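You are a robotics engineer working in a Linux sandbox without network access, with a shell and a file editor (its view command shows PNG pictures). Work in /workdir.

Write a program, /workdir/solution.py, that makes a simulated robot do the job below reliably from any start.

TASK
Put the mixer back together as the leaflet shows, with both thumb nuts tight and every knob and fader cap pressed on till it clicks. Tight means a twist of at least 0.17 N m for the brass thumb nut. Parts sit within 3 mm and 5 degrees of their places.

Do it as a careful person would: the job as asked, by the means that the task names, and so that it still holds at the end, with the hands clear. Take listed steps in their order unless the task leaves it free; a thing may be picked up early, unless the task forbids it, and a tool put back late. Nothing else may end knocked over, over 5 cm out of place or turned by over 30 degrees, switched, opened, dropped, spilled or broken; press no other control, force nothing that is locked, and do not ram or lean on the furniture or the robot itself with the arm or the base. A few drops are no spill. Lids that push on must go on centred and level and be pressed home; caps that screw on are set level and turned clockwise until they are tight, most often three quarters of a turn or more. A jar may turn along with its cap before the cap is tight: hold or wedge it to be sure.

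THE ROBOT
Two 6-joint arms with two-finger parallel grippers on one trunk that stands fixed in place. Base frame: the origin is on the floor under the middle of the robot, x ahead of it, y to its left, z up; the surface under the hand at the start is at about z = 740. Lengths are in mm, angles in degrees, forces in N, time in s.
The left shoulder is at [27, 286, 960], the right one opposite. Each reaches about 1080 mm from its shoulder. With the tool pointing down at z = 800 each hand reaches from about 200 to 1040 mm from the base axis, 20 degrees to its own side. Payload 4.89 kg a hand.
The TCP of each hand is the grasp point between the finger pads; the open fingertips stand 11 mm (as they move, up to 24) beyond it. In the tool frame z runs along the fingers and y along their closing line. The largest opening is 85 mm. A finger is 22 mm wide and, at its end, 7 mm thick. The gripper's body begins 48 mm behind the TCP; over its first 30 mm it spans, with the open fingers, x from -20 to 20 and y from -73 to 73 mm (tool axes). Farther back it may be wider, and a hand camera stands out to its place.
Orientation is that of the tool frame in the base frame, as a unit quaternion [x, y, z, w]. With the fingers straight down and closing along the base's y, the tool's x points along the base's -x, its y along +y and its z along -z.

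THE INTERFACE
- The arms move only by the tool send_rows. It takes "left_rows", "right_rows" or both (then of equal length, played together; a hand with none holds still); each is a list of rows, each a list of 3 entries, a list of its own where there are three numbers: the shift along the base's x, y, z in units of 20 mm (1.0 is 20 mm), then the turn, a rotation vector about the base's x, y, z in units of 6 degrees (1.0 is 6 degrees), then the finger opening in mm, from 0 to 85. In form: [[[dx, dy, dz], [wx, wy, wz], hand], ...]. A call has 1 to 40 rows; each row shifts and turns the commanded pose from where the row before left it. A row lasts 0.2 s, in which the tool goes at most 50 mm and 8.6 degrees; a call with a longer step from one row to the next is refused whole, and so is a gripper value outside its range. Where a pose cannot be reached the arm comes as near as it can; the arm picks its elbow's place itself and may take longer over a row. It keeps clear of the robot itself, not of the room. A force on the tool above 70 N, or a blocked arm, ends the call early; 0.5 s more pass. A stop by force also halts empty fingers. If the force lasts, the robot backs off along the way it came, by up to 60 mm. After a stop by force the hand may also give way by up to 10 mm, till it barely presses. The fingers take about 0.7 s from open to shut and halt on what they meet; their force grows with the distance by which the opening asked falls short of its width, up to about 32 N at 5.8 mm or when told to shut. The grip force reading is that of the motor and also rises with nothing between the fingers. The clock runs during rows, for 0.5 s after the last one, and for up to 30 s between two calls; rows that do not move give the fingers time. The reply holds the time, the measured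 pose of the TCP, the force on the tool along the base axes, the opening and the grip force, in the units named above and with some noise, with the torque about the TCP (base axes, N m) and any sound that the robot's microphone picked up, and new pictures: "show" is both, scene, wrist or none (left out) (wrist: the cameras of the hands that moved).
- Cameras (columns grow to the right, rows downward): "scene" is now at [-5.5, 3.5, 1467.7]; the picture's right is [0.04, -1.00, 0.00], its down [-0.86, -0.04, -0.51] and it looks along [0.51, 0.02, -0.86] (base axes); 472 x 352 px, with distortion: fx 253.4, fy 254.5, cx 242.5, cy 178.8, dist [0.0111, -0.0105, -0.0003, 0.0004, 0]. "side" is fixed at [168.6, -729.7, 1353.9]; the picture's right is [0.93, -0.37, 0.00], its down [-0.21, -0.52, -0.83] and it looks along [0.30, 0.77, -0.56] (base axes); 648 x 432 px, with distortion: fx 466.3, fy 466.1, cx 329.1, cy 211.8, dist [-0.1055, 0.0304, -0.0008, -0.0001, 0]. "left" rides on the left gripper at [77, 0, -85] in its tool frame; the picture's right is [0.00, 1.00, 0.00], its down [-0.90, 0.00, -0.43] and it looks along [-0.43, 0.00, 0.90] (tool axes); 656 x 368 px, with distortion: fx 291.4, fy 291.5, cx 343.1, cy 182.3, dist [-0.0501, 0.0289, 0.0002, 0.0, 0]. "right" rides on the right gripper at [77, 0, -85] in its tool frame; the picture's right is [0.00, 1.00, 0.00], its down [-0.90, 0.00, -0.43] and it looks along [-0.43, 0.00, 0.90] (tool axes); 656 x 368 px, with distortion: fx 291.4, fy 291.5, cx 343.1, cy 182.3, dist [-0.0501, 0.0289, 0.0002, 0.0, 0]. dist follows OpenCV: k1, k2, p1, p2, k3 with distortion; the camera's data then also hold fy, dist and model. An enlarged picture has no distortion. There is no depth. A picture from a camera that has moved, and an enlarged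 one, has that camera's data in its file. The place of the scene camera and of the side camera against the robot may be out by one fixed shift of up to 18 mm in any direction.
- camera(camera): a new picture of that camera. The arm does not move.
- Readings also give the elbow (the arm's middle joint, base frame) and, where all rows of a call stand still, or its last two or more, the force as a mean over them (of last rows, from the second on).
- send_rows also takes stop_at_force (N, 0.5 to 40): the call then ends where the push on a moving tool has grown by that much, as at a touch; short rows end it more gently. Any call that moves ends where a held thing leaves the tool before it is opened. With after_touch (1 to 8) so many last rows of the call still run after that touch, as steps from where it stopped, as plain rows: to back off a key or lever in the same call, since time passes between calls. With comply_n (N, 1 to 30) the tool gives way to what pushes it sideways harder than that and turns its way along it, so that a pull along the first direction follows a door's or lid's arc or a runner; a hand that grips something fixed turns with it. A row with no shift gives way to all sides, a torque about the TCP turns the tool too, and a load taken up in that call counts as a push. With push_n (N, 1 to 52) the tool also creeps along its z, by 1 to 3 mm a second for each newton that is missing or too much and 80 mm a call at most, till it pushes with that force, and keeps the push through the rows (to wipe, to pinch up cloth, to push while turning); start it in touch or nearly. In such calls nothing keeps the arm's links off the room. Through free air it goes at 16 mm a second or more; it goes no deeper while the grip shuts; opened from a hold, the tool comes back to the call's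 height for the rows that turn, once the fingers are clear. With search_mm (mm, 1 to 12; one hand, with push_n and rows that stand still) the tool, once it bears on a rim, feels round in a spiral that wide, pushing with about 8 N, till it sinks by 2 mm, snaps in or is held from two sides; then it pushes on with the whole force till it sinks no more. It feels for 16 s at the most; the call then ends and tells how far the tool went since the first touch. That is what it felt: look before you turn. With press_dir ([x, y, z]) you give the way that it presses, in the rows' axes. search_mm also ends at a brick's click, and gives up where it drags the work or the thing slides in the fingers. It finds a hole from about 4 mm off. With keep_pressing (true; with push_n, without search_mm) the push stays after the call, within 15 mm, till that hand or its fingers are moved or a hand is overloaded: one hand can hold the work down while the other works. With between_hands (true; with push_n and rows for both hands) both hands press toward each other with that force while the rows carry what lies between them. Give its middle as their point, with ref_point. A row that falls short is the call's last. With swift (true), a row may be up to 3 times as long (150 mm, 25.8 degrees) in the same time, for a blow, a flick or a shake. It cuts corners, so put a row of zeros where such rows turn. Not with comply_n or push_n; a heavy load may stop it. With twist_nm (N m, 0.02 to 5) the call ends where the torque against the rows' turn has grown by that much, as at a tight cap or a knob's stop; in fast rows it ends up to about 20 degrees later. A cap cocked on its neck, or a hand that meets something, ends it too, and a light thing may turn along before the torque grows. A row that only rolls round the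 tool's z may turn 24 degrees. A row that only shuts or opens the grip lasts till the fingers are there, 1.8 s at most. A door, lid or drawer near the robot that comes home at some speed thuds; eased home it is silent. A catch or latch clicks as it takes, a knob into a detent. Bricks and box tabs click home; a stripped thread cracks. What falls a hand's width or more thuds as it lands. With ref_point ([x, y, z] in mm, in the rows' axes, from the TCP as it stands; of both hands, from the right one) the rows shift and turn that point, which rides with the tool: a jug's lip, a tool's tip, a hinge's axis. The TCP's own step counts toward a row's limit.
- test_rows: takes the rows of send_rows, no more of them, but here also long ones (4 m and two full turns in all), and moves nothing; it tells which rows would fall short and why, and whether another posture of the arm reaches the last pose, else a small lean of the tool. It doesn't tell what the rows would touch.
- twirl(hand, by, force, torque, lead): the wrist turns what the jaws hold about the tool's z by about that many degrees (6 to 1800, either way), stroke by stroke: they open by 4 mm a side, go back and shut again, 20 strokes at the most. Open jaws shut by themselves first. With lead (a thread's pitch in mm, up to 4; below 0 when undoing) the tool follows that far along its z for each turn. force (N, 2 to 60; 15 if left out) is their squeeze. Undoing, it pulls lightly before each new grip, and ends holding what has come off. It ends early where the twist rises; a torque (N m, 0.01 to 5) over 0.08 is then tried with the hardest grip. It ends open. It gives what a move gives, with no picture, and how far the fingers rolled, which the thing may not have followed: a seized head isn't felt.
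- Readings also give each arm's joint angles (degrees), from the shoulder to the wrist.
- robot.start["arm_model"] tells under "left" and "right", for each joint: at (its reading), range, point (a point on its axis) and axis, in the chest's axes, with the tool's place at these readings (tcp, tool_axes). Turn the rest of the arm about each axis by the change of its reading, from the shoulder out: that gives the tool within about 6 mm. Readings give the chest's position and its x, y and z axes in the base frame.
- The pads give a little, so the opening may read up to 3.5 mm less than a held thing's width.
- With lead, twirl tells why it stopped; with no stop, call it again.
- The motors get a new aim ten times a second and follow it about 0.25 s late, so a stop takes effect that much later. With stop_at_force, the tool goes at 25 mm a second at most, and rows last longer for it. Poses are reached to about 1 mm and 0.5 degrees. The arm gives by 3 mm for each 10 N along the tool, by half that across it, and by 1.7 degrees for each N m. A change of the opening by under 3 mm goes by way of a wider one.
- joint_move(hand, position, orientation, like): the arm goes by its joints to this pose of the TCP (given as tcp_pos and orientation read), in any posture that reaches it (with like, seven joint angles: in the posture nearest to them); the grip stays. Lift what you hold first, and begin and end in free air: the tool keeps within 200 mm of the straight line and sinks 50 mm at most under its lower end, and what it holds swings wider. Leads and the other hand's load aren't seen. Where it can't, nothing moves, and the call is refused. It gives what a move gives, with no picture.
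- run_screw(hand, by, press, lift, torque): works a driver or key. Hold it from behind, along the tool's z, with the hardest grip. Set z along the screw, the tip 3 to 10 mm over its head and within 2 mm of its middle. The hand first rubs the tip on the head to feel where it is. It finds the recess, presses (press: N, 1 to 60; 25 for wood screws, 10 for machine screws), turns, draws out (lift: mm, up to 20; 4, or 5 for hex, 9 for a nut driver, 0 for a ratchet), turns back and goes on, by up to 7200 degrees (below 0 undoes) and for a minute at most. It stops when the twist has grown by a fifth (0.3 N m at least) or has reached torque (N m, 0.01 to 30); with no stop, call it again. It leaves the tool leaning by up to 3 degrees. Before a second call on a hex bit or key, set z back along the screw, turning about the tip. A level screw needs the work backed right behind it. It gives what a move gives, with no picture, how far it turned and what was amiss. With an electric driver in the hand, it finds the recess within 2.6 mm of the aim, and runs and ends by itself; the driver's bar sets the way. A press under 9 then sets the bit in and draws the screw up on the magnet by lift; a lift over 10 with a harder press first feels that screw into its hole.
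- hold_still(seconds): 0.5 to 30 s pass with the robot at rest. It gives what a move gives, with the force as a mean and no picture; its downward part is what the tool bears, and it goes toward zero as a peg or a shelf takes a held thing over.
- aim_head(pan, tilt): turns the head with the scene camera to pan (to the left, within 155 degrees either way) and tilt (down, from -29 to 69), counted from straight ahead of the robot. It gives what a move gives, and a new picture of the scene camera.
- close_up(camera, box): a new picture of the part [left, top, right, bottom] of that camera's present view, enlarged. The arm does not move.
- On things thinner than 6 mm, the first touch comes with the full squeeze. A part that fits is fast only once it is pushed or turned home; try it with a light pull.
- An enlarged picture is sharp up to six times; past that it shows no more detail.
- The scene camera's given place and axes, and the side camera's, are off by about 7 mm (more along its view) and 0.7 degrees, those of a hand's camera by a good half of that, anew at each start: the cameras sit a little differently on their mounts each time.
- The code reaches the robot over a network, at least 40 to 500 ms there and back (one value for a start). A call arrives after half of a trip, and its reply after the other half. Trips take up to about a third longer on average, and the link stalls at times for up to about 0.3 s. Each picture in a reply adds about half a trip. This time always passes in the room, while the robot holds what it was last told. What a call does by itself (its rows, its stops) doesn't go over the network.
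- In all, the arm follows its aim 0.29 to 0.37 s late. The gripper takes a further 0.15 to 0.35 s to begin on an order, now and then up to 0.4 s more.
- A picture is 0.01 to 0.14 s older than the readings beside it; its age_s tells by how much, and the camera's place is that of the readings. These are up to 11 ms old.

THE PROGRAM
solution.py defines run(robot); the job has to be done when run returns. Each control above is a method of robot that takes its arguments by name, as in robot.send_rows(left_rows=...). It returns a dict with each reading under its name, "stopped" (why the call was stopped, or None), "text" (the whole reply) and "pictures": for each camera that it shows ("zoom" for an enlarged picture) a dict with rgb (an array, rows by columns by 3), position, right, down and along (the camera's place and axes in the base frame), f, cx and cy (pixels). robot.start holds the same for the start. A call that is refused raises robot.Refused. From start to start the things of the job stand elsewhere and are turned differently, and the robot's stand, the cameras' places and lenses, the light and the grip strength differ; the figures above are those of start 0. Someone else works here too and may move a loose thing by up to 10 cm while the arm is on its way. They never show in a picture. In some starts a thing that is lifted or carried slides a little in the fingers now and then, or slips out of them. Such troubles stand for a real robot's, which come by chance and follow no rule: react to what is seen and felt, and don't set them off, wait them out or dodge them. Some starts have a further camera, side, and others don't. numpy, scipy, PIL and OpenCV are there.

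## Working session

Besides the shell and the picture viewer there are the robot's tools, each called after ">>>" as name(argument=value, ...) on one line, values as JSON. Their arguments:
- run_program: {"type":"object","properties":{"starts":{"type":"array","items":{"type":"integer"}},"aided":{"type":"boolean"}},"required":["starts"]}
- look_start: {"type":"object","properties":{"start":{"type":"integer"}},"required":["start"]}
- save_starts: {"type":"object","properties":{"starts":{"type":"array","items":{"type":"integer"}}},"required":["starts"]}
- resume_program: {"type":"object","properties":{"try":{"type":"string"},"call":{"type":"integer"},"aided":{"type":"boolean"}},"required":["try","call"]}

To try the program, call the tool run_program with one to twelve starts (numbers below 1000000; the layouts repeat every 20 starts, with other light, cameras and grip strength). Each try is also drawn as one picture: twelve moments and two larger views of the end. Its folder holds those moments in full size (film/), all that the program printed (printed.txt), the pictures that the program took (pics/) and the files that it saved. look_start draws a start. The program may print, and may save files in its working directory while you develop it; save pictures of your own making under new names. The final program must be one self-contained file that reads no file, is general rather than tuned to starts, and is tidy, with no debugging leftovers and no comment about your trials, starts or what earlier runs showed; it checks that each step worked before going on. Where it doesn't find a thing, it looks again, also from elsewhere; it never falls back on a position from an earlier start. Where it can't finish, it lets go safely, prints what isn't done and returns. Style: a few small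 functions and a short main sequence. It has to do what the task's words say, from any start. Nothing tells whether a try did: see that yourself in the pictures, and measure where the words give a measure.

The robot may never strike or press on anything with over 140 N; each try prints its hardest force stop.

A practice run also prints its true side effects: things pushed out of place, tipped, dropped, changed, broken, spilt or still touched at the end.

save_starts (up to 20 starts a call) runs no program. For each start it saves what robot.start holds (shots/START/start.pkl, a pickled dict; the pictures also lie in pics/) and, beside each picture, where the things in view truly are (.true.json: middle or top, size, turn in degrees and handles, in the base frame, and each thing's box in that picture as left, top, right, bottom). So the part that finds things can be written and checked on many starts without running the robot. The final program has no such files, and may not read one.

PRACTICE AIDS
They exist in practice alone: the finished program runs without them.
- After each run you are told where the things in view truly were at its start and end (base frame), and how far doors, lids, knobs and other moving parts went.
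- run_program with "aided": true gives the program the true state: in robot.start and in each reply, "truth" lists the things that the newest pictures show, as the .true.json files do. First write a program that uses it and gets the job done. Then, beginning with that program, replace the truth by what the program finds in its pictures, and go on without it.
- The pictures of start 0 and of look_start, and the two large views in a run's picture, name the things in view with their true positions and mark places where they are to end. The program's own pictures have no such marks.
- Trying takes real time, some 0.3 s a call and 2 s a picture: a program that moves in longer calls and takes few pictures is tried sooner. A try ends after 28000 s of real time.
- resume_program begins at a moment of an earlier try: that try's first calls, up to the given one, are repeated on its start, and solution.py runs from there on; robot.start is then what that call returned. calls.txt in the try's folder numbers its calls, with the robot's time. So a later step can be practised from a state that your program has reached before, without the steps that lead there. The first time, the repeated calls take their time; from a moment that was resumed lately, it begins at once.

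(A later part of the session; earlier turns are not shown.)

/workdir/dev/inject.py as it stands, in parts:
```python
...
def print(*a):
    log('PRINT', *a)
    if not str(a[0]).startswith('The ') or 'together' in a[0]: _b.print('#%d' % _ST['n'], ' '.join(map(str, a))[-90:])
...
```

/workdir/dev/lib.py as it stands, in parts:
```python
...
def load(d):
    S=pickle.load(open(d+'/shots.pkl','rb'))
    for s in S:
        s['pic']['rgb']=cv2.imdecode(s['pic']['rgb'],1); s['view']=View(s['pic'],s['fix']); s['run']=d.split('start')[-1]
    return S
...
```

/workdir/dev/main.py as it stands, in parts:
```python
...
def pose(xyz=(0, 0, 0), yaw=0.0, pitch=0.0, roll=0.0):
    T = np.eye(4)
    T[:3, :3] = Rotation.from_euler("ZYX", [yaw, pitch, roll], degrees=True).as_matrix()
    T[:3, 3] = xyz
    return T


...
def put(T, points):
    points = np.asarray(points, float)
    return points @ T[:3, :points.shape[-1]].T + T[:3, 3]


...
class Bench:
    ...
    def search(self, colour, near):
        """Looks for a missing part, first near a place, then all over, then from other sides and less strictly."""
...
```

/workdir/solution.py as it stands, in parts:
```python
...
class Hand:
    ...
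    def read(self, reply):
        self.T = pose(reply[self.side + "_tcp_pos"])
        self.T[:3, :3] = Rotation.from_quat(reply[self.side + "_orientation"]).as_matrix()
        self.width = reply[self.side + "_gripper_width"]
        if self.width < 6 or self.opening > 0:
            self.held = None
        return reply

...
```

View /workdir/pics/b.png

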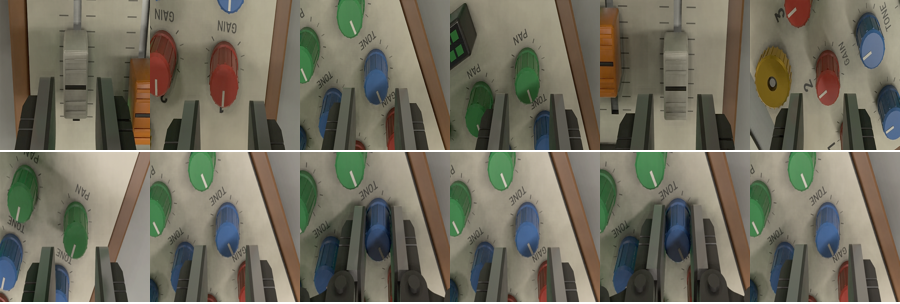

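>>> run_program(starts=[80,81,82,83,84,85,86,87,88,91])

```text
start 80: the program ran to its end; ended at 1185 s after 455 calls; force stops 0; side effects: none; picture: runs/030_start80/film.png
truly, at the start (base frame, mm): open mixer middle [424.0, 18.0, 770.0], turned 179.0 degrees; mixer faceplate middle [450.0, 265.0, 751.0], turned -85.0 degrees; brass thumb nut middle [677.0, -229.0, 747.0], turned -30.0 degrees; brass thumb nut middle [561.0, -244.0, 747.0], turned -92.0 degrees; red mixer knob middle [267.0, 102.0, 749.0], turned -161.0 degrees; red mixer knob middle [303.0, -179.0, 749.0], turned -179.0 degrees; red mixer knob middle [222.0, -153.0, 749.0], turned 157.0 degrees; red mixer knob middle [359.0, -147.0, 749.0], turned -145.0 degrees; blue mixer knob middle [625.0, -146.0, 749.0], turned 62.0 degrees; blue mixer knob middle [217.0, -263.0, 749.0], turned 10.0 degrees; blue mixer knob middle [583.0, -36.0, 749.0], turned -50.0 degrees; blue mixer knob middle [424.0, -159.0, 749.0], turned 38.0 degrees; green mixer knob middle [281.0, -92.0, 749.0], turned 104.0 degrees; green mixer knob middle [559.0, -204.0, 749.0], turned -134.0 degrees; green mixer knob middle [488.0, -145.0, 749.0], turned 84.0 degrees; green mixer knob middle [496.0, -180.0, 749.0], turned 11.0 degrees
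truly, at the end (base frame, mm): open mixer middle [423.0, 18.0, 770.0], turned 180.0 degrees; mixer faceplate middle [423.0, 17.0, 795.0], turned 180.0 degrees; brass thumb nut middle [424.0, 130.0, 794.0], turned -70.0 degrees; brass thumb nut middle [422.0, -91.0, 794.0], turned -69.0 degrees; red mixer knob middle [404.0, -57.0, 797.0], turned 178.0 degrees; red mixer knob middle [442.0, -57.0, 797.0], turned 179.0 degrees; red mixer knob middle [366.0, -57.0, 797.0], turned -178.0 degrees; red mixer knob middle [480.0, -58.0, 797.0], turned -179.0 degrees; blue mixer knob middle [366.0, -24.0, 797.0], turned -179.0 degrees; blue mixer knob middle [480.0, -25.0, 797.0], turned 177.0 degrees; blue mixer knob middle [404.0, -24.0, 797.0], turned 180.0 degrees; blue mixer knob middle [442.0, -24.0, 797.0], turned 179.0 degrees; green mixer knob middle [404.0, 9.0, 797.0], turned -180.0 degrees; green mixer knob middle [366.0, 9.0, 797.0], turned 178.0 degrees; green mixer knob middle [442.0, 9.0, 797.0], turned 180.0 degrees; green mixer knob middle [480.0, 8.0, 797.0], turned 178.0 degrees
The faceplate: the fingers missed the meter bridge
The mixer is together.

start 81: the program ran to its end; ended at 2625 s after 1267 calls; force stops 0; side effects: none; picture: runs/030_start81/film.png
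truly, at the start (base frame, mm): open mixer middle [475.0, 160.0, 770.0], turned -90.0 degrees; mixer faceplate middle [440.0, 387.0, 751.0], turned -89.0 degrees; brass thumb nut middle [543.0, -203.0, 747.0], turned 125.0 degrees; brass thumb nut middle [386.0, -29.0, 747.0], turned -71.0 degrees; red mixer knob middle [431.0, -5.0, 749.0], turned -133.0 degrees; red mixer knob middle [525.0, -61.0, 749.0], turned 16.0 degrees; red mixer knob middle [409.0, -97.0, 749.0], turned 3.0 degrees; red mixer knob middle [596.0, 13.0, 749.0], turned -102.0 degrees; blue mixer knob middle [271.0, 192.0, 749.0], turned 20.0 degrees; blue mixer knob middle [594.0, -24.0, 749.0], turned 103.0 degrees; blue mixer knob middle [570.0, -112.0, 749.0], turned -117.0 degrees; blue mixer knob middle [311.0, 147.0, 749.0], turned -119.0 degrees; green mixer knob middle [642.0, 111.0, 749.0], turned 155.0 degrees; green mixer knob middle [471.0, -74.0, 749.0], turned 6.0 degrees; green mixer knob middle [490.0, -135.0, 749.0], turned -54.0 degrees; green mixer knob middle [311.0, -149.0, 749.0], turned -126.0 degrees
truly, at the end (base frame, mm): open mixer middle [475.0, 159.0, 770.0], turned -90.0 degrees; mixer faceplate middle [475.0, 159.0, 795.0], turned -90.0 degrees; brass thumb nut middle [363.0, 159.0, 794.0], turned -164.0 degrees; brass thumb nut middle [584.0, 159.0, 794.0], turned -92.0 degrees; red mixer knob middle [550.0, 216.0, 797.0], turned -91.0 degrees; red mixer knob middle [550.0, 178.0, 797.0], turned -90.0 degrees; red mixer knob middle [550.0, 102.0, 797.0], turned -91.0 degrees; red mixer knob middle [550.0, 140.0, 797.0], turned -88.0 degrees; blue mixer knob middle [517.0, 102.0, 797.0], turned -90.0 degrees; blue mixer knob middle [517.0, 178.0, 797.0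], turned -91.0 degrees; blue mixer knob middle [517.0, 216.0, 797.0], turned -89.0 degrees; blue mixer knob middle [517.0, 140.0, 797.0], turned -91.0 degrees; green mixer knob middle [484.0, 102.0, 797.0], turned -89.0 degrees; green mixer knob middle [484.0, 140.0, 797.0], turned -89.0 degrees; green mixer knob middle [484.0, 216.0, 797.0], turned -90.0 degrees; green mixer knob middle [484.0, 178.0, 797.0], turned -88.0 degrees
The brass thumb nut at (0, -110.5): it has slipped out of the fingers
The brass thumb nut at (0, -110.5): the fingers do not get round it
The brass thumb nut at (0, -110.5): the fingers do not get round it
The brass thumb nut at (0, -110.5): the fingers do not get round it
The brass thumb nut at (0, -110.5): it is not where it should be
The brass thumb nut at (0, -110.5): the fingers do not get round it
The brass thumb nut at (0, -110.5): it is not where it should be
The brass thumb nut at (0, -110.5): it is not where it should be
The brass thumb nut at (0, -110.5): it is not where it should be
The brass thumb nut at (0, -110.5): it does not go on
The brass thumb nut at (0, -110.5): the fingers do not get round it
The brass thumb nut at (0, -110.5): the fingers do not get round it
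The brass thumb nut at (0, -110.5): the fingers do not get round it
The brass thumb nut at (0, -110.5): it is not where it should be
The brass thumb nut at (0, -110.5): it is not where it should be
The brass thumb nut at (0, -110.5): the fingers do not get round it
The brass thumb nut at (0, -110.5): the fingers do not get round it
The brass thumb nut at (0, -110.5): it is not where it should be
The white fader cap at (-57, -65): the fingers did not close on it
The red knob at (-19, 76.5): it has slid in the fingers
The blue knob at (-19, 43.5): it is not where it should be
The mixer is together.

start 82: the program ran to its end; ended at 1345 s after 557 calls; force stops 0; side effects: none; picture: runs/030_start82/film.png
truly, at the start (base frame, mm): open mixer middle [410.0, 14.0, 770.0], turned -88.0 degrees; mixer faceplate middle [404.0, 254.0, 751.0], turned -94.0 degrees; brass thumb nut middle [431.0, -220.0, 747.0], turned 146.0 degrees; brass thumb nut middle [651.0, -190.0, 747.0], turned 99.0 degrees; red mixer knob middle [535.0, -202.0, 749.0], turned -113.0 degrees; red mixer knob middle [601.0, -294.0, 749.0], turned 106.0 degrees; red mixer knob middle [444.0, -281.0, 749.0], turned 70.0 degrees; red mixer knob middle [283.0, -121.0, 749.0], turned 99.0 degrees; blue mixer knob middle [247.0, -29.0, 749.0], turned 121.0 degrees; blue mixer knob middle [268.0, -242.0, 749.0], turned 65.0 degrees; blue mixer knob middle [572.0, -67.0, 749.0], turned -178.0 degrees; blue mixer knob middle [278.0, -191.0, 749.0], turned 12.0 degrees; green mixer knob middle [472.0, -168.0, 749.0], turned -29.0 degrees; green mixer knob middle [391.0, -146.0, 749.0], turned -71.0 degrees; green mixer knob middle [378.0, -201.0, 749.0], turned 136.0 degrees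; green mixer knob middle [602.0, -166.0, 749.0], turned 77.0 degrees
truly, at the end (base frame, mm): open mixer middle [409.0, 14.0, 770.0], turned -88.0 degrees; mixer faceplate middle [409.0, 14.0, 795.0], turned -88.0 degrees; brass thumb nut middle [518.0, 19.0, 794.0], turned 108.0 degrees; brass thumb nut middle [297.0, 9.0, 794.0], turned 40.0 degrees; red mixer knob middle [482.0, 74.0, 797.0], turned -87.0 degrees; red mixer knob middle [485.0, -2.0, 797.0], turned -87.0 degrees; red mixer knob middle [483.0, 36.0, 797.0], turned -87.0 degrees; red mixer knob middle [486.0, -40.0, 797.0], turned -89.0 degrees; blue mixer knob middle [452.0, -3.0, 796.0], turned -87.0 degrees; blue mixer knob middle [453.0, -41.0, 797.0], turned -86.0 degrees; blue mixer knob middle [450.0, 35.0, 797.0], turned -89.0 degrees; blue mixer knob middle [449.0, 73.0, 797.0], turned -88.0 degrees; green mixer knob middle [416.0, 71.0, 797.0], turned -87.0 degrees; green mixer knob middle [421.0, -43.0, 797.0], turned -88.0 degrees; green mixer knob middle [417.0, 33.0, 797.0], turned -88.0 degrees; green mixer knob middle [419.0, -5.0, 797.0], turned -87.0 degrees
The brass thumb nut at (0, -110.5): it has slipped out of the fingers
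The green knob at (-57, 10.5): it has slipped out of the fingers
The green knob at (-19, 10.5): it is not where it should be
The mixer is together.

start 83: the program ran to its end; ended at 1718 s after 686 calls; force stops 0; side effects: none; picture: runs/030_start83/film.png
truly, at the start (base frame, mm): open mixer middle [832.0, 118.0, 770.0], turned -92.0 degrees; mixer faceplate middle [792.0, 356.0, 751.0], turned -91.0 degrees; brass thumb nut middle [1056.0, -133.0, 747.0], turned -82.0 degrees; brass thumb nut middle [880.0, -58.0, 747.0], turned 81.0 degrees; red mixer knob middle [781.0, -105.0, 749.0], turned -154.0 degrees; red mixer knob middle [903.0, -15.0, 749.0], turned -158.0 degrees; red mixer knob middle [682.0, -64.0, 749.0], turned -179.0 degrees; red mixer knob middle [801.0, -67.0, 749.0], turned -167.0 degrees; blue mixer knob middle [741.0, -162.0, 749.0], turned -28.0 degrees; blue mixer knob middle [932.0, -201.0, 749.0], turned -62.0 degrees; blue mixer knob middle [1018.0, -203.0, 749.0], turned 167.0 degrees; blue mixer knob middle [889.0, -186.0, 749.0], turned 175.0 degrees; green mixer knob middle [736.0, -25.0, 749.0], turned 102.0 degrees; green mixer knob middle [946.0, -158.0, 749.0], turned 97.0 degrees; green mixer knob middle [810.0, -144.0, 749.0], turned -176.0 degrees; green mixer knob middle [942.0, -14.0, 749.0], turned -126.0 degrees
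truly, at the end (base frame, mm): open mixer middle [792.0, 118.0, 770.0], turned -92.0 degrees; mixer faceplate middle [792.0, 118.0, 795.0], turned -91.0 degrees; brass thumb nut middle [901.0, 115.0, 794.0], turned 20.0 degrees; brass thumb nut middle [680.0, 121.0, 794.0], turned 51.0 degrees; red mixer knob middle [869.0, 173.0, 797.0], turned -90.0 degrees; red mixer knob middle [865.0, 59.0, 797.0], turned -91.0 degrees; red mixer knob middle [867.0, 97.0, 797.0], turned -92.0 degrees; red mixer knob middle [868.0, 135.0, 797.0], turned -90.0 degrees; blue mixer knob middle [836.0, 174.0, 797.0], turned -91.0 degrees; blue mixer knob middle [834.0, 98.0, 797.0], turned -93.0 degrees; blue mixer knob middle [832.0, 60.0, 797.0], turned -92.0 degrees; blue mixer knob middle [835.0, 136.0, 797.0], turned -92.0 degrees; green mixer knob middle [803.0, 175.0, 797.0], turned -91.0 degrees; green mixer knob middle [801.0, 99.0, 797.0], turned -91.0 degrees; green mixer knob middle [802.0, 137.0, 797.0], turned -92.0 degrees; green mixer knob middle [799.0, 61.0, 797.0], turned -92.0 degrees
The green knob at (-57, 10.5): it has slid in the fingers
The orange fader cap at (19, -59.2): it has slipped out of the fingers
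The orange fader cap at (19, -59.2): the fingers did not close on it
The mixer is together.

start 84: the program ran to its end; ended at 993 s after 367 calls; force stops 0; side effects: none; picture: runs/030_start84/film.png
truly, at the start (base frame, mm): open mixer middle [425.0, 110.0, 770.0], turned -90.0 degrees; mixer faceplate middle [410.0, 331.0, 751.0], turned 95.0 degrees; brass thumb nut middle [412.0, -109.0, 747.0], turned -96.0 degrees; brass thumb nut middle [547.0, -121.0, 747.0], turned 100.0 degrees; red mixer knob middle [370.0, -100.0, 749.0], turned -95.0 degrees; red mixer knob middle [593.0, -185.0, 749.0], turned -81.0 degrees; red mixer knob middle [255.0, 177.0, 749.0], turned -81.0 degrees; red mixer knob middle [318.0, -155.0, 749.0], turned 31.0 degrees; blue mixer knob middle [384.0, -61.0, 749.0], turned 176.0 degrees; blue mixer knob middle [508.0, -79.0, 749.0], turned 2.0 degrees; blue mixer knob middle [438.0, -183.0, 749.0], turned 23.0 degrees; blue mixer knob middle [226.0, 33.0, 749.0], turned -84.0 degrees; green mixer knob middle [537.0, -38.0, 749.0], turned 18.0 degrees; green mixer knob middle [462.0, -61.0, 749.0], turned 40.0 degrees; green mixer knob middle [275.0, -80.0, 749.0], turned 128.0 degrees; green mixer knob middle [588.0, -81.0, 749.0], turned 27.0 degrees
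truly, at the end (base frame, mm): open mixer middle [424.0, 109.0, 770.0], turned -90.0 degrees; mixer faceplate middle [425.0, 110.0, 795.0], turned -90.0 degrees; brass thumb nut middle [533.0, 109.0, 794.0], turned -127.0 degrees; brass thumb nut middle [312.0, 109.0, 794.0], turned 63.0 degrees; red mixer knob middle [499.0, 128.0, 797.0], turned -89.0 degrees; red mixer knob middle [499.0, 166.0, 797.0], turned -89.0 degrees; red mixer knob middle [499.0, 52.0, 797.0], turned -91.0 degrees; red mixer knob middle [499.0, 90.0, 797.0], turned -92.0 degrees; blue mixer knob middle [466.0, 90.0, 797.0], turned -89.0 degrees; blue mixer knob middle [466.0, 128.0, 797.0], turned -90.0 degrees; blue mixer knob middle [466.0, 52.0, 797.0], turned -88.0 degrees; blue mixer knob middle [466.0, 166.0, 797.0], turned -90.0 degrees; green mixer knob middle [433.0, 166.0, 797.0], turned -89.0 degrees; green mixer knob middle [433.0, 90.0, 797.0], turned -91.0 degrees; green mixer knob middle [433.0, 52.0, 797.0], turned -91.0 degrees; green mixer knob middle [433.0, 128.0, 797.0], turned -90.0 degrees
The mixer is together.

start 85: the program ran to its end; ended at 1134 s after 418 calls; force stops 0; side effects: none; picture: runs/030_start85/film.png
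truly, at the start (base frame, mm): open mixer middle [484.0, 136.0, 770.0], turned -90.0 degrees; mixer faceplate middle [460.0, 353.0, 751.0], turned -94.0 degrees; brass thumb nut middle [699.0, -116.0, 747.0], turned 51.0 degrees; brass thumb nut middle [699.0, -52.0, 747.0], turned -116.0 degrees; red mixer knob middle [331.0, -19.0, 749.0], turned 130.0 degrees; red mixer knob middle [473.0, -39.0, 749.0], turned 58.0 degrees; red mixer knob middle [334.0, -133.0, 749.0], turned 105.0 degrees; red mixer knob middle [477.0, -3.0, 749.0], turned 176.0 degrees; blue mixer knob middle [298.0, 70.0, 749.0], turned -23.0 degrees; blue mixer knob middle [281.0, -16.0, 749.0], turned -40.0 degrees; blue mixer knob middle [489.0, -88.0, 749.0], turned -25.0 degrees; blue mixer knob middle [580.0, -28.0, 749.0], turned 148.0 degrees; green mixer knob middle [546.0, -170.0, 749.0], turned -11.0 degrees; green mixer knob middle [280.0, 125.0, 749.0], turned 7.0 degrees; green mixer knob middle [418.0, -6.0, 749.0], turned 161.0 degrees; green mixer knob middle [579.0, -112.0, 749.0], turned -65.0 degrees
truly, at the end (base frame, mm): open mixer middle [484.0, 135.0, 770.0], turned -90.0 degrees; mixer faceplate middle [484.0, 136.0, 795.0], turned -90.0 degrees; brass thumb nut middle [372.0, 136.0, 794.0], turned 21.0 degrees; brass thumb nut middle [593.0, 134.0, 794.0], turned -165.0 degrees; red mixer knob middle [559.0, 116.0, 797.0], turned -91.0 degrees; red mixer knob middle [559.0, 154.0, 797.0], turned -89.0 degrees; red mixer knob middle [559.0, 78.0, 797.0], turned -90.0 degrees; red mixer knob middle [559.0, 192.0, 797.0], turned -88.0 degrees; blue mixer knob middle [526.0, 116.0, 797.0], turned -90.0 degrees; blue mixer knob middle [526.0, 192.0, 797.0],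 turned -90.0 degrees; blue mixer knob middle [526.0, 154.0, 797.0], turned -90.0 degrees; blue mixer knob middle [526.0, 78.0, 797.0], turned -90.0 degrees; green mixer knob middle [493.0, 154.0, 797.0], turned -91.0 degrees; green mixer knob middle [493.0, 78.0, 797.0], turned -90.0 degrees; green mixer knob middle [493.0, 116.0, 797.0], turned -90.0 degrees; green mixer knob middle [493.0, 192.0, 797.0], turned -91.0 degrees
The brass thumb nut at (0, -110.5): the fingers did not close on it
The orange fader cap at (19, -59.2): it does not click on
The mixer is together.

start 86: the program ran to its end; ended at 1247 s after 426 calls; force stops 0; side effects: none; picture: runs/030_start86/film.png
truly, at the start (base frame, mm): open mixer middle [422.0, 117.0, 770.0], turned -92.0 degrees; mixer faceplate middle [452.0, 352.0, 751.0], turned -94.0 degrees; brass thumb nut middle [515.0, -77.0, 747.0], turned -64.0 degrees; brass thumb nut middle [299.0, -48.0, 747.0], turned -162.0 degrees; red mixer knob middle [566.0, -91.0, 749.0], turned -114.0 degrees; red mixer knob middle [467.0, -126.0, 749.0], turned 51.0 degrees; red mixer knob middle [344.0, -180.0, 749.0], turned 119.0 degrees; red mixer knob middle [259.0, -96.0, 749.0], turned -145.0 degrees; blue mixer knob middle [514.0, -124.0, 749.0], turned -172.0 degrees; blue mixer knob middle [442.0, -82.0, 749.0], turned 113.0 degrees; blue mixer knob middle [462.0, -205.0, 749.0], turned -12.0 degrees; blue mixer knob middle [421.0, -22.0, 749.0], turned -44.0 degrees; green mixer knob middle [260.0, 23.0, 749.0], turned -165.0 degrees; green mixer knob middle [379.0, -55.0, 749.0], turned 21.0 degrees; green mixer knob middle [521.0, -180.0, 749.0], turned -100.0 degrees; green mixer knob middle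 [588.0, -139.0, 749.0], turned 108.0 degrees
truly, at the end (base frame, mm): open mixer middle [422.0, 117.0, 770.0], turned -93.0 degrees; mixer faceplate middle [423.0, 116.0, 795.0], turned -92.0 degrees; brass thumb nut middle [531.0, 112.0, 794.0], turned -100.0 degrees; brass thumb nut middle [310.0, 121.0, 794.0], turned 167.0 degrees; red mixer knob middle [499.0, 170.0, 797.0], turned -91.0 degrees; red mixer knob middle [496.0, 94.0, 797.0], turned -91.0 degrees; red mixer knob middle [494.0, 56.0, 797.0], turned -92.0 degrees; red mixer knob middle [498.0, 132.0, 797.0], turned -91.0 degrees; blue mixer knob middle [465.0, 134.0, 797.0], turned -92.0 degrees; blue mixer knob middle [461.0, 58.0, 797.0], turned -93.0 degrees; blue mixer knob middle [466.0, 172.0, 797.0], turned -90.0 degrees; blue mixer knob middle [463.0, 96.0, 797.0], turned -94.0 degrees; green mixer knob middle [428.0, 59.0, 797.0], turned -94.0 degrees; green mixer knob middle [432.0, 135.0, 797.0], turned -91.0 degrees; green mixer knob middle [433.0, 173.0, 797.0], turned -91.0 degrees; green mixer knob middle [430.0, 97.0, 797.0], turned -92.0 degrees
The blue knob at (19, 43.5): it has slid in the fingers
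The blue knob at (57, 43.5): it has slid in the fingers
The blue knob at (57, 43.5): the fingers did not close on it
The mixer is together.

start 87: the program ran to its end; ended at 1130 s after 448 calls; force stops 0; side effects: none; picture: runs/030_start87/film.png
truly, at the start (base frame, mm): open mixer middle [475.0, 160.0, 770.0], turned -90.0 degrees; mixer faceplate middle [402.0, 374.0, 751.0], turned 95.0 degrees; brass thumb nut middle [481.0, -85.0, 747.0], turned 72.0 degrees; brass thumb nut middle [376.0, -55.0, 747.0], turned -8.0 degrees; red mixer knob middle [569.0, 5.0, 749.0], turned -55.0 degrees; red mixer knob middle [626.0, -27.0, 749.0], turned -153.0 degrees; red mixer knob middle [487.0, -127.0, 749.0], turned 126.0 degrees; red mixer knob middle [318.0, -29.0, 749.0], turned 7.0 degrees; blue mixer knob middle [619.0, -155.0, 749.0], turned 73.0 degrees; blue mixer knob middle [381.0, -8.0, 749.0], turned -80.0 degrees; blue mixer knob middle [522.0, -200.0, 749.0], turned -108.0 degrees; blue mixer knob middle [584.0, -62.0, 749.0], turned 36.0 degrees; green mixer knob middle [578.0, -128.0, 749.0], turned 121.0 degrees; green mixer knob middle [487.0, 29.0, 749.0], turned 58.0 degrees; green mixer knob middle [482.0, -24.0, 749.0], turned -173.0 degrees; green mixer knob middle [312.0, 63.0, 749.0], turned 13.0 degrees
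truly, at the end (base frame, mm): open mixer middle [474.0, 159.0, 770.0], turned -90.0 degrees; mixer faceplate middle [475.0, 159.0, 795.0], turned -90.0 degrees; brass thumb nut middle [583.0, 159.0, 794.0], turned 38.0 degrees; brass thumb nut middle [362.0, 159.0, 794.0], turned -113.0 degrees; red mixer knob middle [550.0, 216.0, 797.0], turned -91.0 degrees; red mixer knob middle [549.0, 178.0, 797.0], turned -89.0 degrees; red mixer knob middle [549.0, 102.0, 797.0], turned -91.0 degrees; red mixer knob middle [549.0, 140.0, 797.0], turned -90.0 degrees; blue mixer knob middle [516.0, 102.0, 797.0], turned -90.0 degrees; blue mixer knob middle [517.0, 216.0, 797.0], turned -91.0 degrees; blue mixer knob middle [516.0, 178.0, 797.0], turned -89.0 degrees; blue mixer knob middle [516.0, 140.0, 797.0], turned -91.0 degrees; green mixer knob middle [483.0, 140.0, 797.0], turned -90.0 degrees; green mixer knob middle [483.0, 102.0, 797.0], turned -90.0 degrees; green mixer knob middle [484.0, 216.0, 797.0], turned -92.0 degrees; green mixer knob middle [483.0, 178.0, 797.0], turned -90.0 degrees
The brass thumb nut at (0, -110.5): it has slipped out of the fingers
The white fader cap at (-57, -65): it does not click on
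The mixer is together.

start 88: the program ran to its end; ended at 1125 s after 422 calls; force stops 0; side effects: none; picture: runs/030_start88/film.png
truly, at the start (base frame, mm): open mixer middle [475.0, 160.0, 770.0], turned -90.0 degrees; mixer faceplate middle [470.0, 370.0, 751.0], turned -91.0 degrees; brass thumb nut middle [504.0, -55.0, 747.0], turned 24.0 degrees; brass thumb nut middle [365.0, -65.0, 747.0], turned -170.0 degrees; red mixer knob middle [351.0, 9.0, 749.0], turned -12.0 degrees; red mixer knob middle [295.0, 69.0, 749.0], turned -22.0 degrees; red mixer knob middle [537.0, -121.0, 749.0], turned 20.0 degrees; red mixer knob middle [528.0, -3.0, 749.0], turned 123.0 degrees; blue mixer knob middle [396.0, -107.0, 749.0], turned 156.0 degrees; blue mixer knob middle [431.0, -13.0, 749.0], turned -119.0 degrees; blue mixer knob middle [440.0, -73.0, 749.0], turned 72.0 degrees; blue mixer knob middle [480.0, -1.0, 749.0], turned -132.0 degrees; green mixer knob middle [763.0, -49.0, 749.0], turned 98.0 degrees; green mixer knob middle [599.0, -11.0, 749.0], turned -107.0 degrees; green mixer knob middle [332.0, -142.0, 749.0], turned 166.0 degrees; green mixer knob middle [639.0, 283.0, 749.0], turned 11.0 degrees
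truly, at the end (base frame, mm): open mixer middle [475.0, 159.0, 770.0], turned -90.0 degrees; mixer faceplate middle [474.0, 159.0, 795.0], turned -90.0 degrees; brass thumb nut middle [584.0, 159.0, 794.0], turned -8.0 degrees; brass thumb nut middle [363.0, 159.0, 794.0], turned 153.0 degrees; red mixer knob middle [550.0, 178.0, 797.0], turned -88.0 degrees; red mixer knob middle [550.0, 216.0, 797.0], turned -89.0 degrees; red mixer knob middle [549.0, 140.0, 797.0], turned -91.0 degrees; red mixer knob middle [549.0, 102.0, 797.0], turned -90.0 degrees; blue mixer knob middle [516.0, 140.0, 797.0], turned -91.0 degrees; blue mixer knob middle [517.0, 216.0, 797.0], turned -89.0 degrees; blue mixer knob middle [516.0, 102.0, 797.0], turned -90.0 degrees; blue mixer knob middle [517.0, 178.0, 797.0], turned -89.0 degrees; green mixer knob middle [483.0, 140.0, 797.0], turned -90.0 degrees; green mixer knob middle [484.0, 216.0, 797.0], turned -89.0 degrees; green mixer knob middle [484.0, 178.0, 797.0], turned -91.0 degrees; green mixer knob middle [483.0, 102.0, 797.0], turned -90.0 degrees
The green knob at (19, 10.5): it is not where it should be
The mixer is together.

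start 91: the program ran to its end; ended at 1177 s after 478 calls; force stops 0; side effects: none; picture: runs/030_start91/film.png
truly, at the start (base frame, mm): open mixer middle [450.0, 174.0, 770.0], turned 90.0 degrees; mixer faceplate middle [553.0, 391.0, 751.0], turned -92.0 degrees; brass thumb nut middle [681.0, 205.0, 747.0], turned -55.0 degrees; brass thumb nut middle [396.0, -135.0, 747.0], turned 175.0 degrees; red mixer knob middle [646.0, -18.0, 749.0], turned 1.0 degrees; red mixer knob middle [599.0, -81.0, 749.0], turned -180.0 degrees; red mixer knob middle [455.0, -1.0, 749.0], turned 138.0 degrees; red mixer knob middle [669.0, -125.0, 749.0], turned -141.0 degrees; blue mixer knob middle [460.0, -42.0, 749.0], turned 43.0 degrees; blue mixer knob middle [350.0, 9.0, 749.0], turned 21.0 degrees; blue mixer knob middle [410.0, -77.0, 749.0], turned -67.0 degrees; blue mixer knob middle [624.0, 217.0, 749.0], turned -108.0 degrees; green mixer knob middle [726.0, -31.0, 749.0], turned 160.0 degrees; green mixer knob middle [572.0, 55.0, 749.0], turned -9.0 degrees; green mixer knob middle [456.0, -145.0, 749.0], turned -4.0 degrees; green mixer knob middle [395.0, 0.0, 749.0], turned -62.0 degrees
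truly, at the end (base frame, mm): open mixer middle [449.0, 174.0, 770.0], turned 89.0 degrees; mixer faceplate middle [450.0, 175.0, 795.0], turned 89.0 degrees; brass thumb nut middle [340.0, 175.0, 794.0], turned -87.0 degrees; brass thumb nut middle [561.0, 173.0, 794.0], turned 154.0 degrees; red mixer knob middle [375.0, 194.0, 797.0], turned 90.0 degrees; red mixer knob middle [374.0, 156.0, 797.0], turned 90.0 degrees; red mixer knob middle [375.0, 232.0, 797.0], turned 90.0 degrees; red mixer knob middle [374.0, 118.0, 797.0], turned 90.0 degrees; blue mixer knob middle [408.0, 232.0, 797.0], turned 88.0 degrees; blue mixer knob middle [408.0, 194.0, 797.0], turned 90.0 degrees; blue mixer knob middle [407.0, 156.0, 797.0], turned 90.0 degrees; blue mixer knob middle [407.0, 118.0, 797.0], turned 91.0 degrees; green mixer knob middle [441.0, 231.0, 797.0], turned 90.0 degrees; green mixer knob middle [440.0, 117.0, 797.0], turned 90.0 degrees; green mixer knob middle [441.0, 193.0, 797.0], turned 90.0 degrees; green mixer knob middle [440.0, 155.0, 797.0], turned 89.0 degrees
The blue knob at (-19, 43.5): it has slid in the fingers
The blue knob at (-19, 43.5): it is not where it should be
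The blue knob at (-57, 43.5): it has slid in the fingers
The mixer is together.
```

```bash
cd /workdir; cat > dev/caps.py <<'E'
# the last picture taken over each fader seat, found from the pictures' own camera data
import sys,glob,re,json,numpy as np
from PIL import Image,ImageDraw
sys.path.insert(0,'dev'); import main as M
MIX={}
for a in sys.argv[1:]:
    d,x,y,t=a.split(','); MIX[d]=M.pose((float(x),float(y),787),float(t))
S=110; n=len(MIX); im=Image.new('RGB',(3*(4*S+10),(S+3)*((n+2)//3)),'white')
for k,(d,T) in enumerate(MIX.items()):
    fs=sorted(glob.glob('runs/%s/pics/*_zoom.json'%d),key=lambda f:int(re.search(r'(\d+)_zoom',f).group(1)))[-40:]
    for i,s in enumerate(M.CAP_SEATS):
        p=M.put(T,(s.x,s.y,9))
        for f in fs[::-1]:
            c=json.load(open(f)); q=p-np.array(c['position']); img=Image.open(f[:-4]+'png')
            u=np.array([q@c['right'],q@c['down']])/(q@c['along'])*c['f']+(c['cx'],c['cy'])
            if np.linalg.norm(u/img.size-0.5)<0.2:
                im.paste(img.convert('RGB').point(lambda v:int(255*(v/255)**0.7)).resize((S,S),Image.LANCZOS),((k%3)*(4*S+10)+i*S,(k//3)*(S+3))); break
    ImageDraw.Draw(im).text(((k%3)*(4*S+10)+2,(k//3)*(S+3)+2),d.split('start')[1],fill='yellow')
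im.save('pics/a.png')
E
python3 dev/caps.py 029_start78,474,9,-90 030_start80,423,18,180 030_start81,475,159,-90 030_start82,409,14,-88 030_start83,792,118,-92 030_start84,424,109,-90 030_start85,484,135,-90 030_start86,422,117,-92 030_start87,474,159,-90 030_start88,475,159,-90 030_start91,449,174,89
python3 - <<'E'
import glob,re
from PIL import Image,ImageDraw
fs=sorted(glob.glob('/workdir/runs/030_start81/pics/*_zoom.png'),key=lambda f:int(re.search(r'(\d+)_zoom',f).group(1)))
print(len(fs)); fs=fs[18:66]; S=115
im=Image.new('RGB',(12*S,4*S),'white')
for i,f in enumerate(fs):
    im.paste(Image.open(f).convert('RGB').point(lambda v:int(255*(v/255)**0.7)).resize((S,S),Image.LANCZOS),((i%12)*S,(i//12)*S))
    ImageDraw.Draw(im).text(((i%12)*S+2,(i//12)*S+2),re.search(r'(\d+)_zoom',f).group(1),fill='yellow')
im.save('/workdir/pics/b.png')
E
```

```text
367
```

View /workdir/pics/a.png

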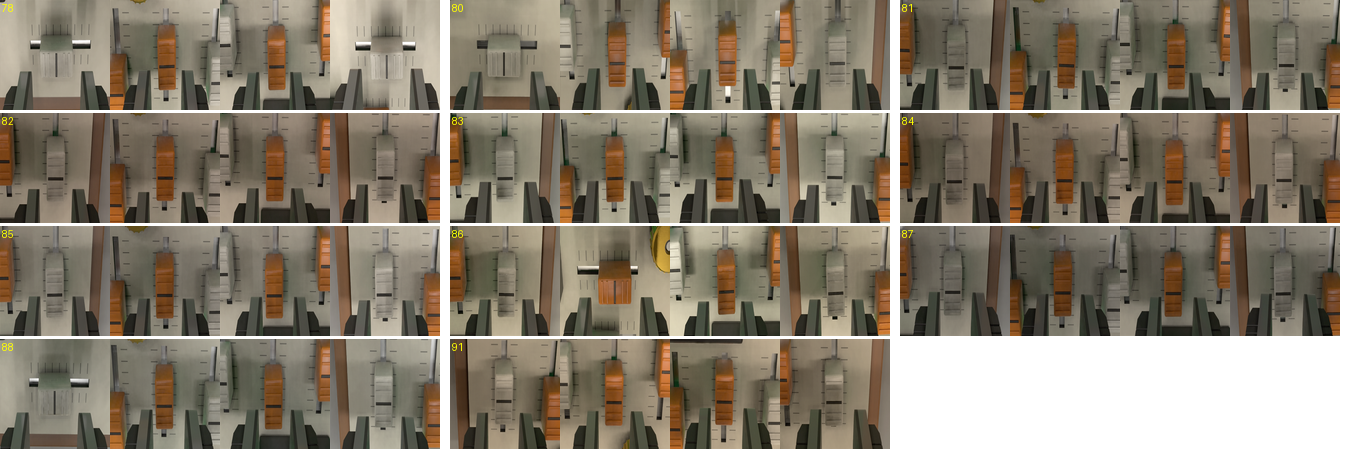

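View /workdir/pics/b.png

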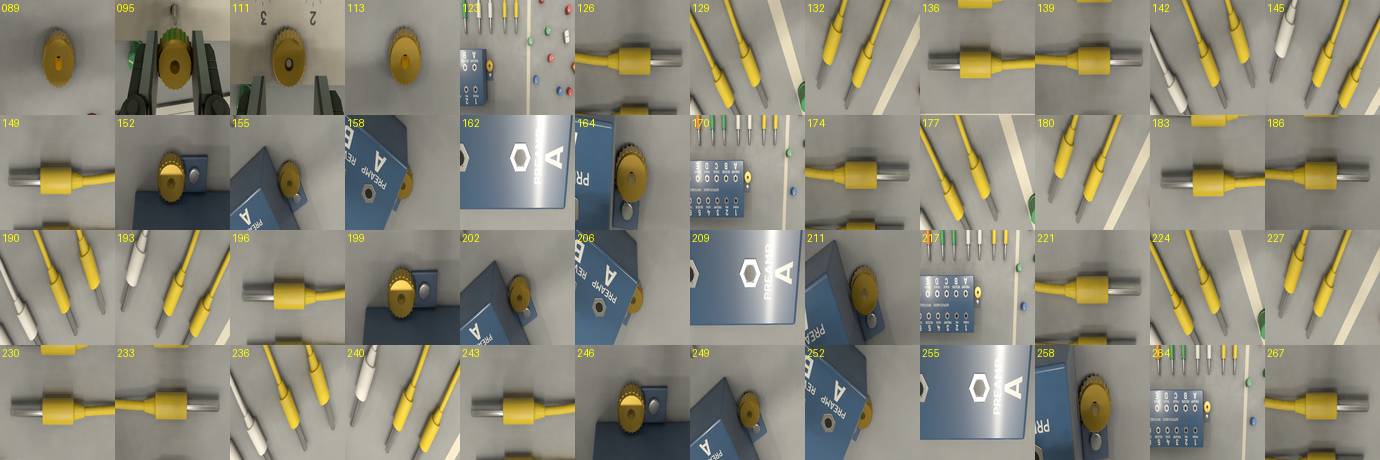

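```bash
cd /workdir && cmp solution.py dev/main_029.py && echo same && wc -l solution.py && python3 -c "import ast;ast.parse(open('solution.py').read());print('parses')"; grep -nE "open\(|pickle|imwrite|imread|truth|np\.load|np\.save" solution.py; echo ---; grep -nE "^(import|from) " solution.py; echo ---; tail -n 70 solution.py
```

```text
same
1224 solution.py
parses
---
7:from collections import namedtuple
8:from contextlib import suppress
9:from itertools import combinations_with_replacement, product
10:from operator import itemgetter
12:import cv2
13:import numpy as np
14:from numpy.linalg import inv, norm
15:from scipy.optimize import least_squares
16:from scipy.spatial.transform import Rotation
17:from scipy.special import expit
---
    failures = 0
    for _ in range(20):
        grasp = with_room(bench, plan(bench, bench.find(seat.colour), seat, failures))
        try:
            take(bench, grasp)
            if grasp.goal is not None:
                mount(grasp, 2.5 + failures)
                return grasp
        except Stuck as trouble:
            print("The %s: %s" % (name(seat), trouble))
            failures += 1
        recover(bench, grasp, seat)
        if failures > 8:
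            break
    raise Stuck("it does not go on")


def fit_part(bench, seat):
    grasp = bench.fitted[seat] = fetch(bench, seat)
    grasp.part.T = grasp.goal
    if grasp.part.kind is NUT:
        tighten(grasp.hand, grasp.goal)
    grasp.hand.grip(grasp.width + 7)
    confirm(bench, seat)


def go_round(bench, step, seats):
    """Takes a step at each of the seats and notes where it has worked."""
    for seat in seats:
        bench.undone.add(name(seat))
        try:
            step(bench, seat)
            bench.undone.remove(name(seat))
        except Stuck as trouble:
            print("The %s: %s" % (name(seat), trouble))


# ---------------------------------------------------------------- the job

def fit_parts(bench, seats):
    """Fits parts to the seats from left to right, so that few are carried over others, and checks them over."""
    seats = sorted(seats, key=lambda seat: -put(bench.mixer, (seat.x, seat.y))[1])
    for _ in range(4):
        go_round(bench, fit_part, [seat for seat in seats if seat not in bench.fitted])
        go_round(bench, confirm, [seat for seat in seats if seat in bench.fitted and seat not in NUT_SEATS])
        if bench.undone.isdisjoint(map(name, seats)):
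            break


def assemble(bench):
    find_mixer(bench.use(bench.left))
    measure_mixer(bench.use(bench.right), bench.left.mixer)
    fit_plate(bench)
    bench.undone.remove("faceplate")
    bench.survey()
    fit_parts(bench, NUT_SEATS)
    fit_parts(bench, KNOB_SEATS + CAP_SEATS)


def run(robot):
    bench = Bench(robot)
    try:
        assemble(bench)
    except (Stuck, robot.Refused) as trouble:
        print("Stopped:", trouble)
    for hand in (bench.left, bench.right):
        with suppress(Stuck, robot.Refused):
            hand.let_go(min(hand.width + 8, 85))
            hand.park()
    print("Not done: " + "; ".join(sorted(bench.undone)) if bench.undone else "The mixer is together.")
```

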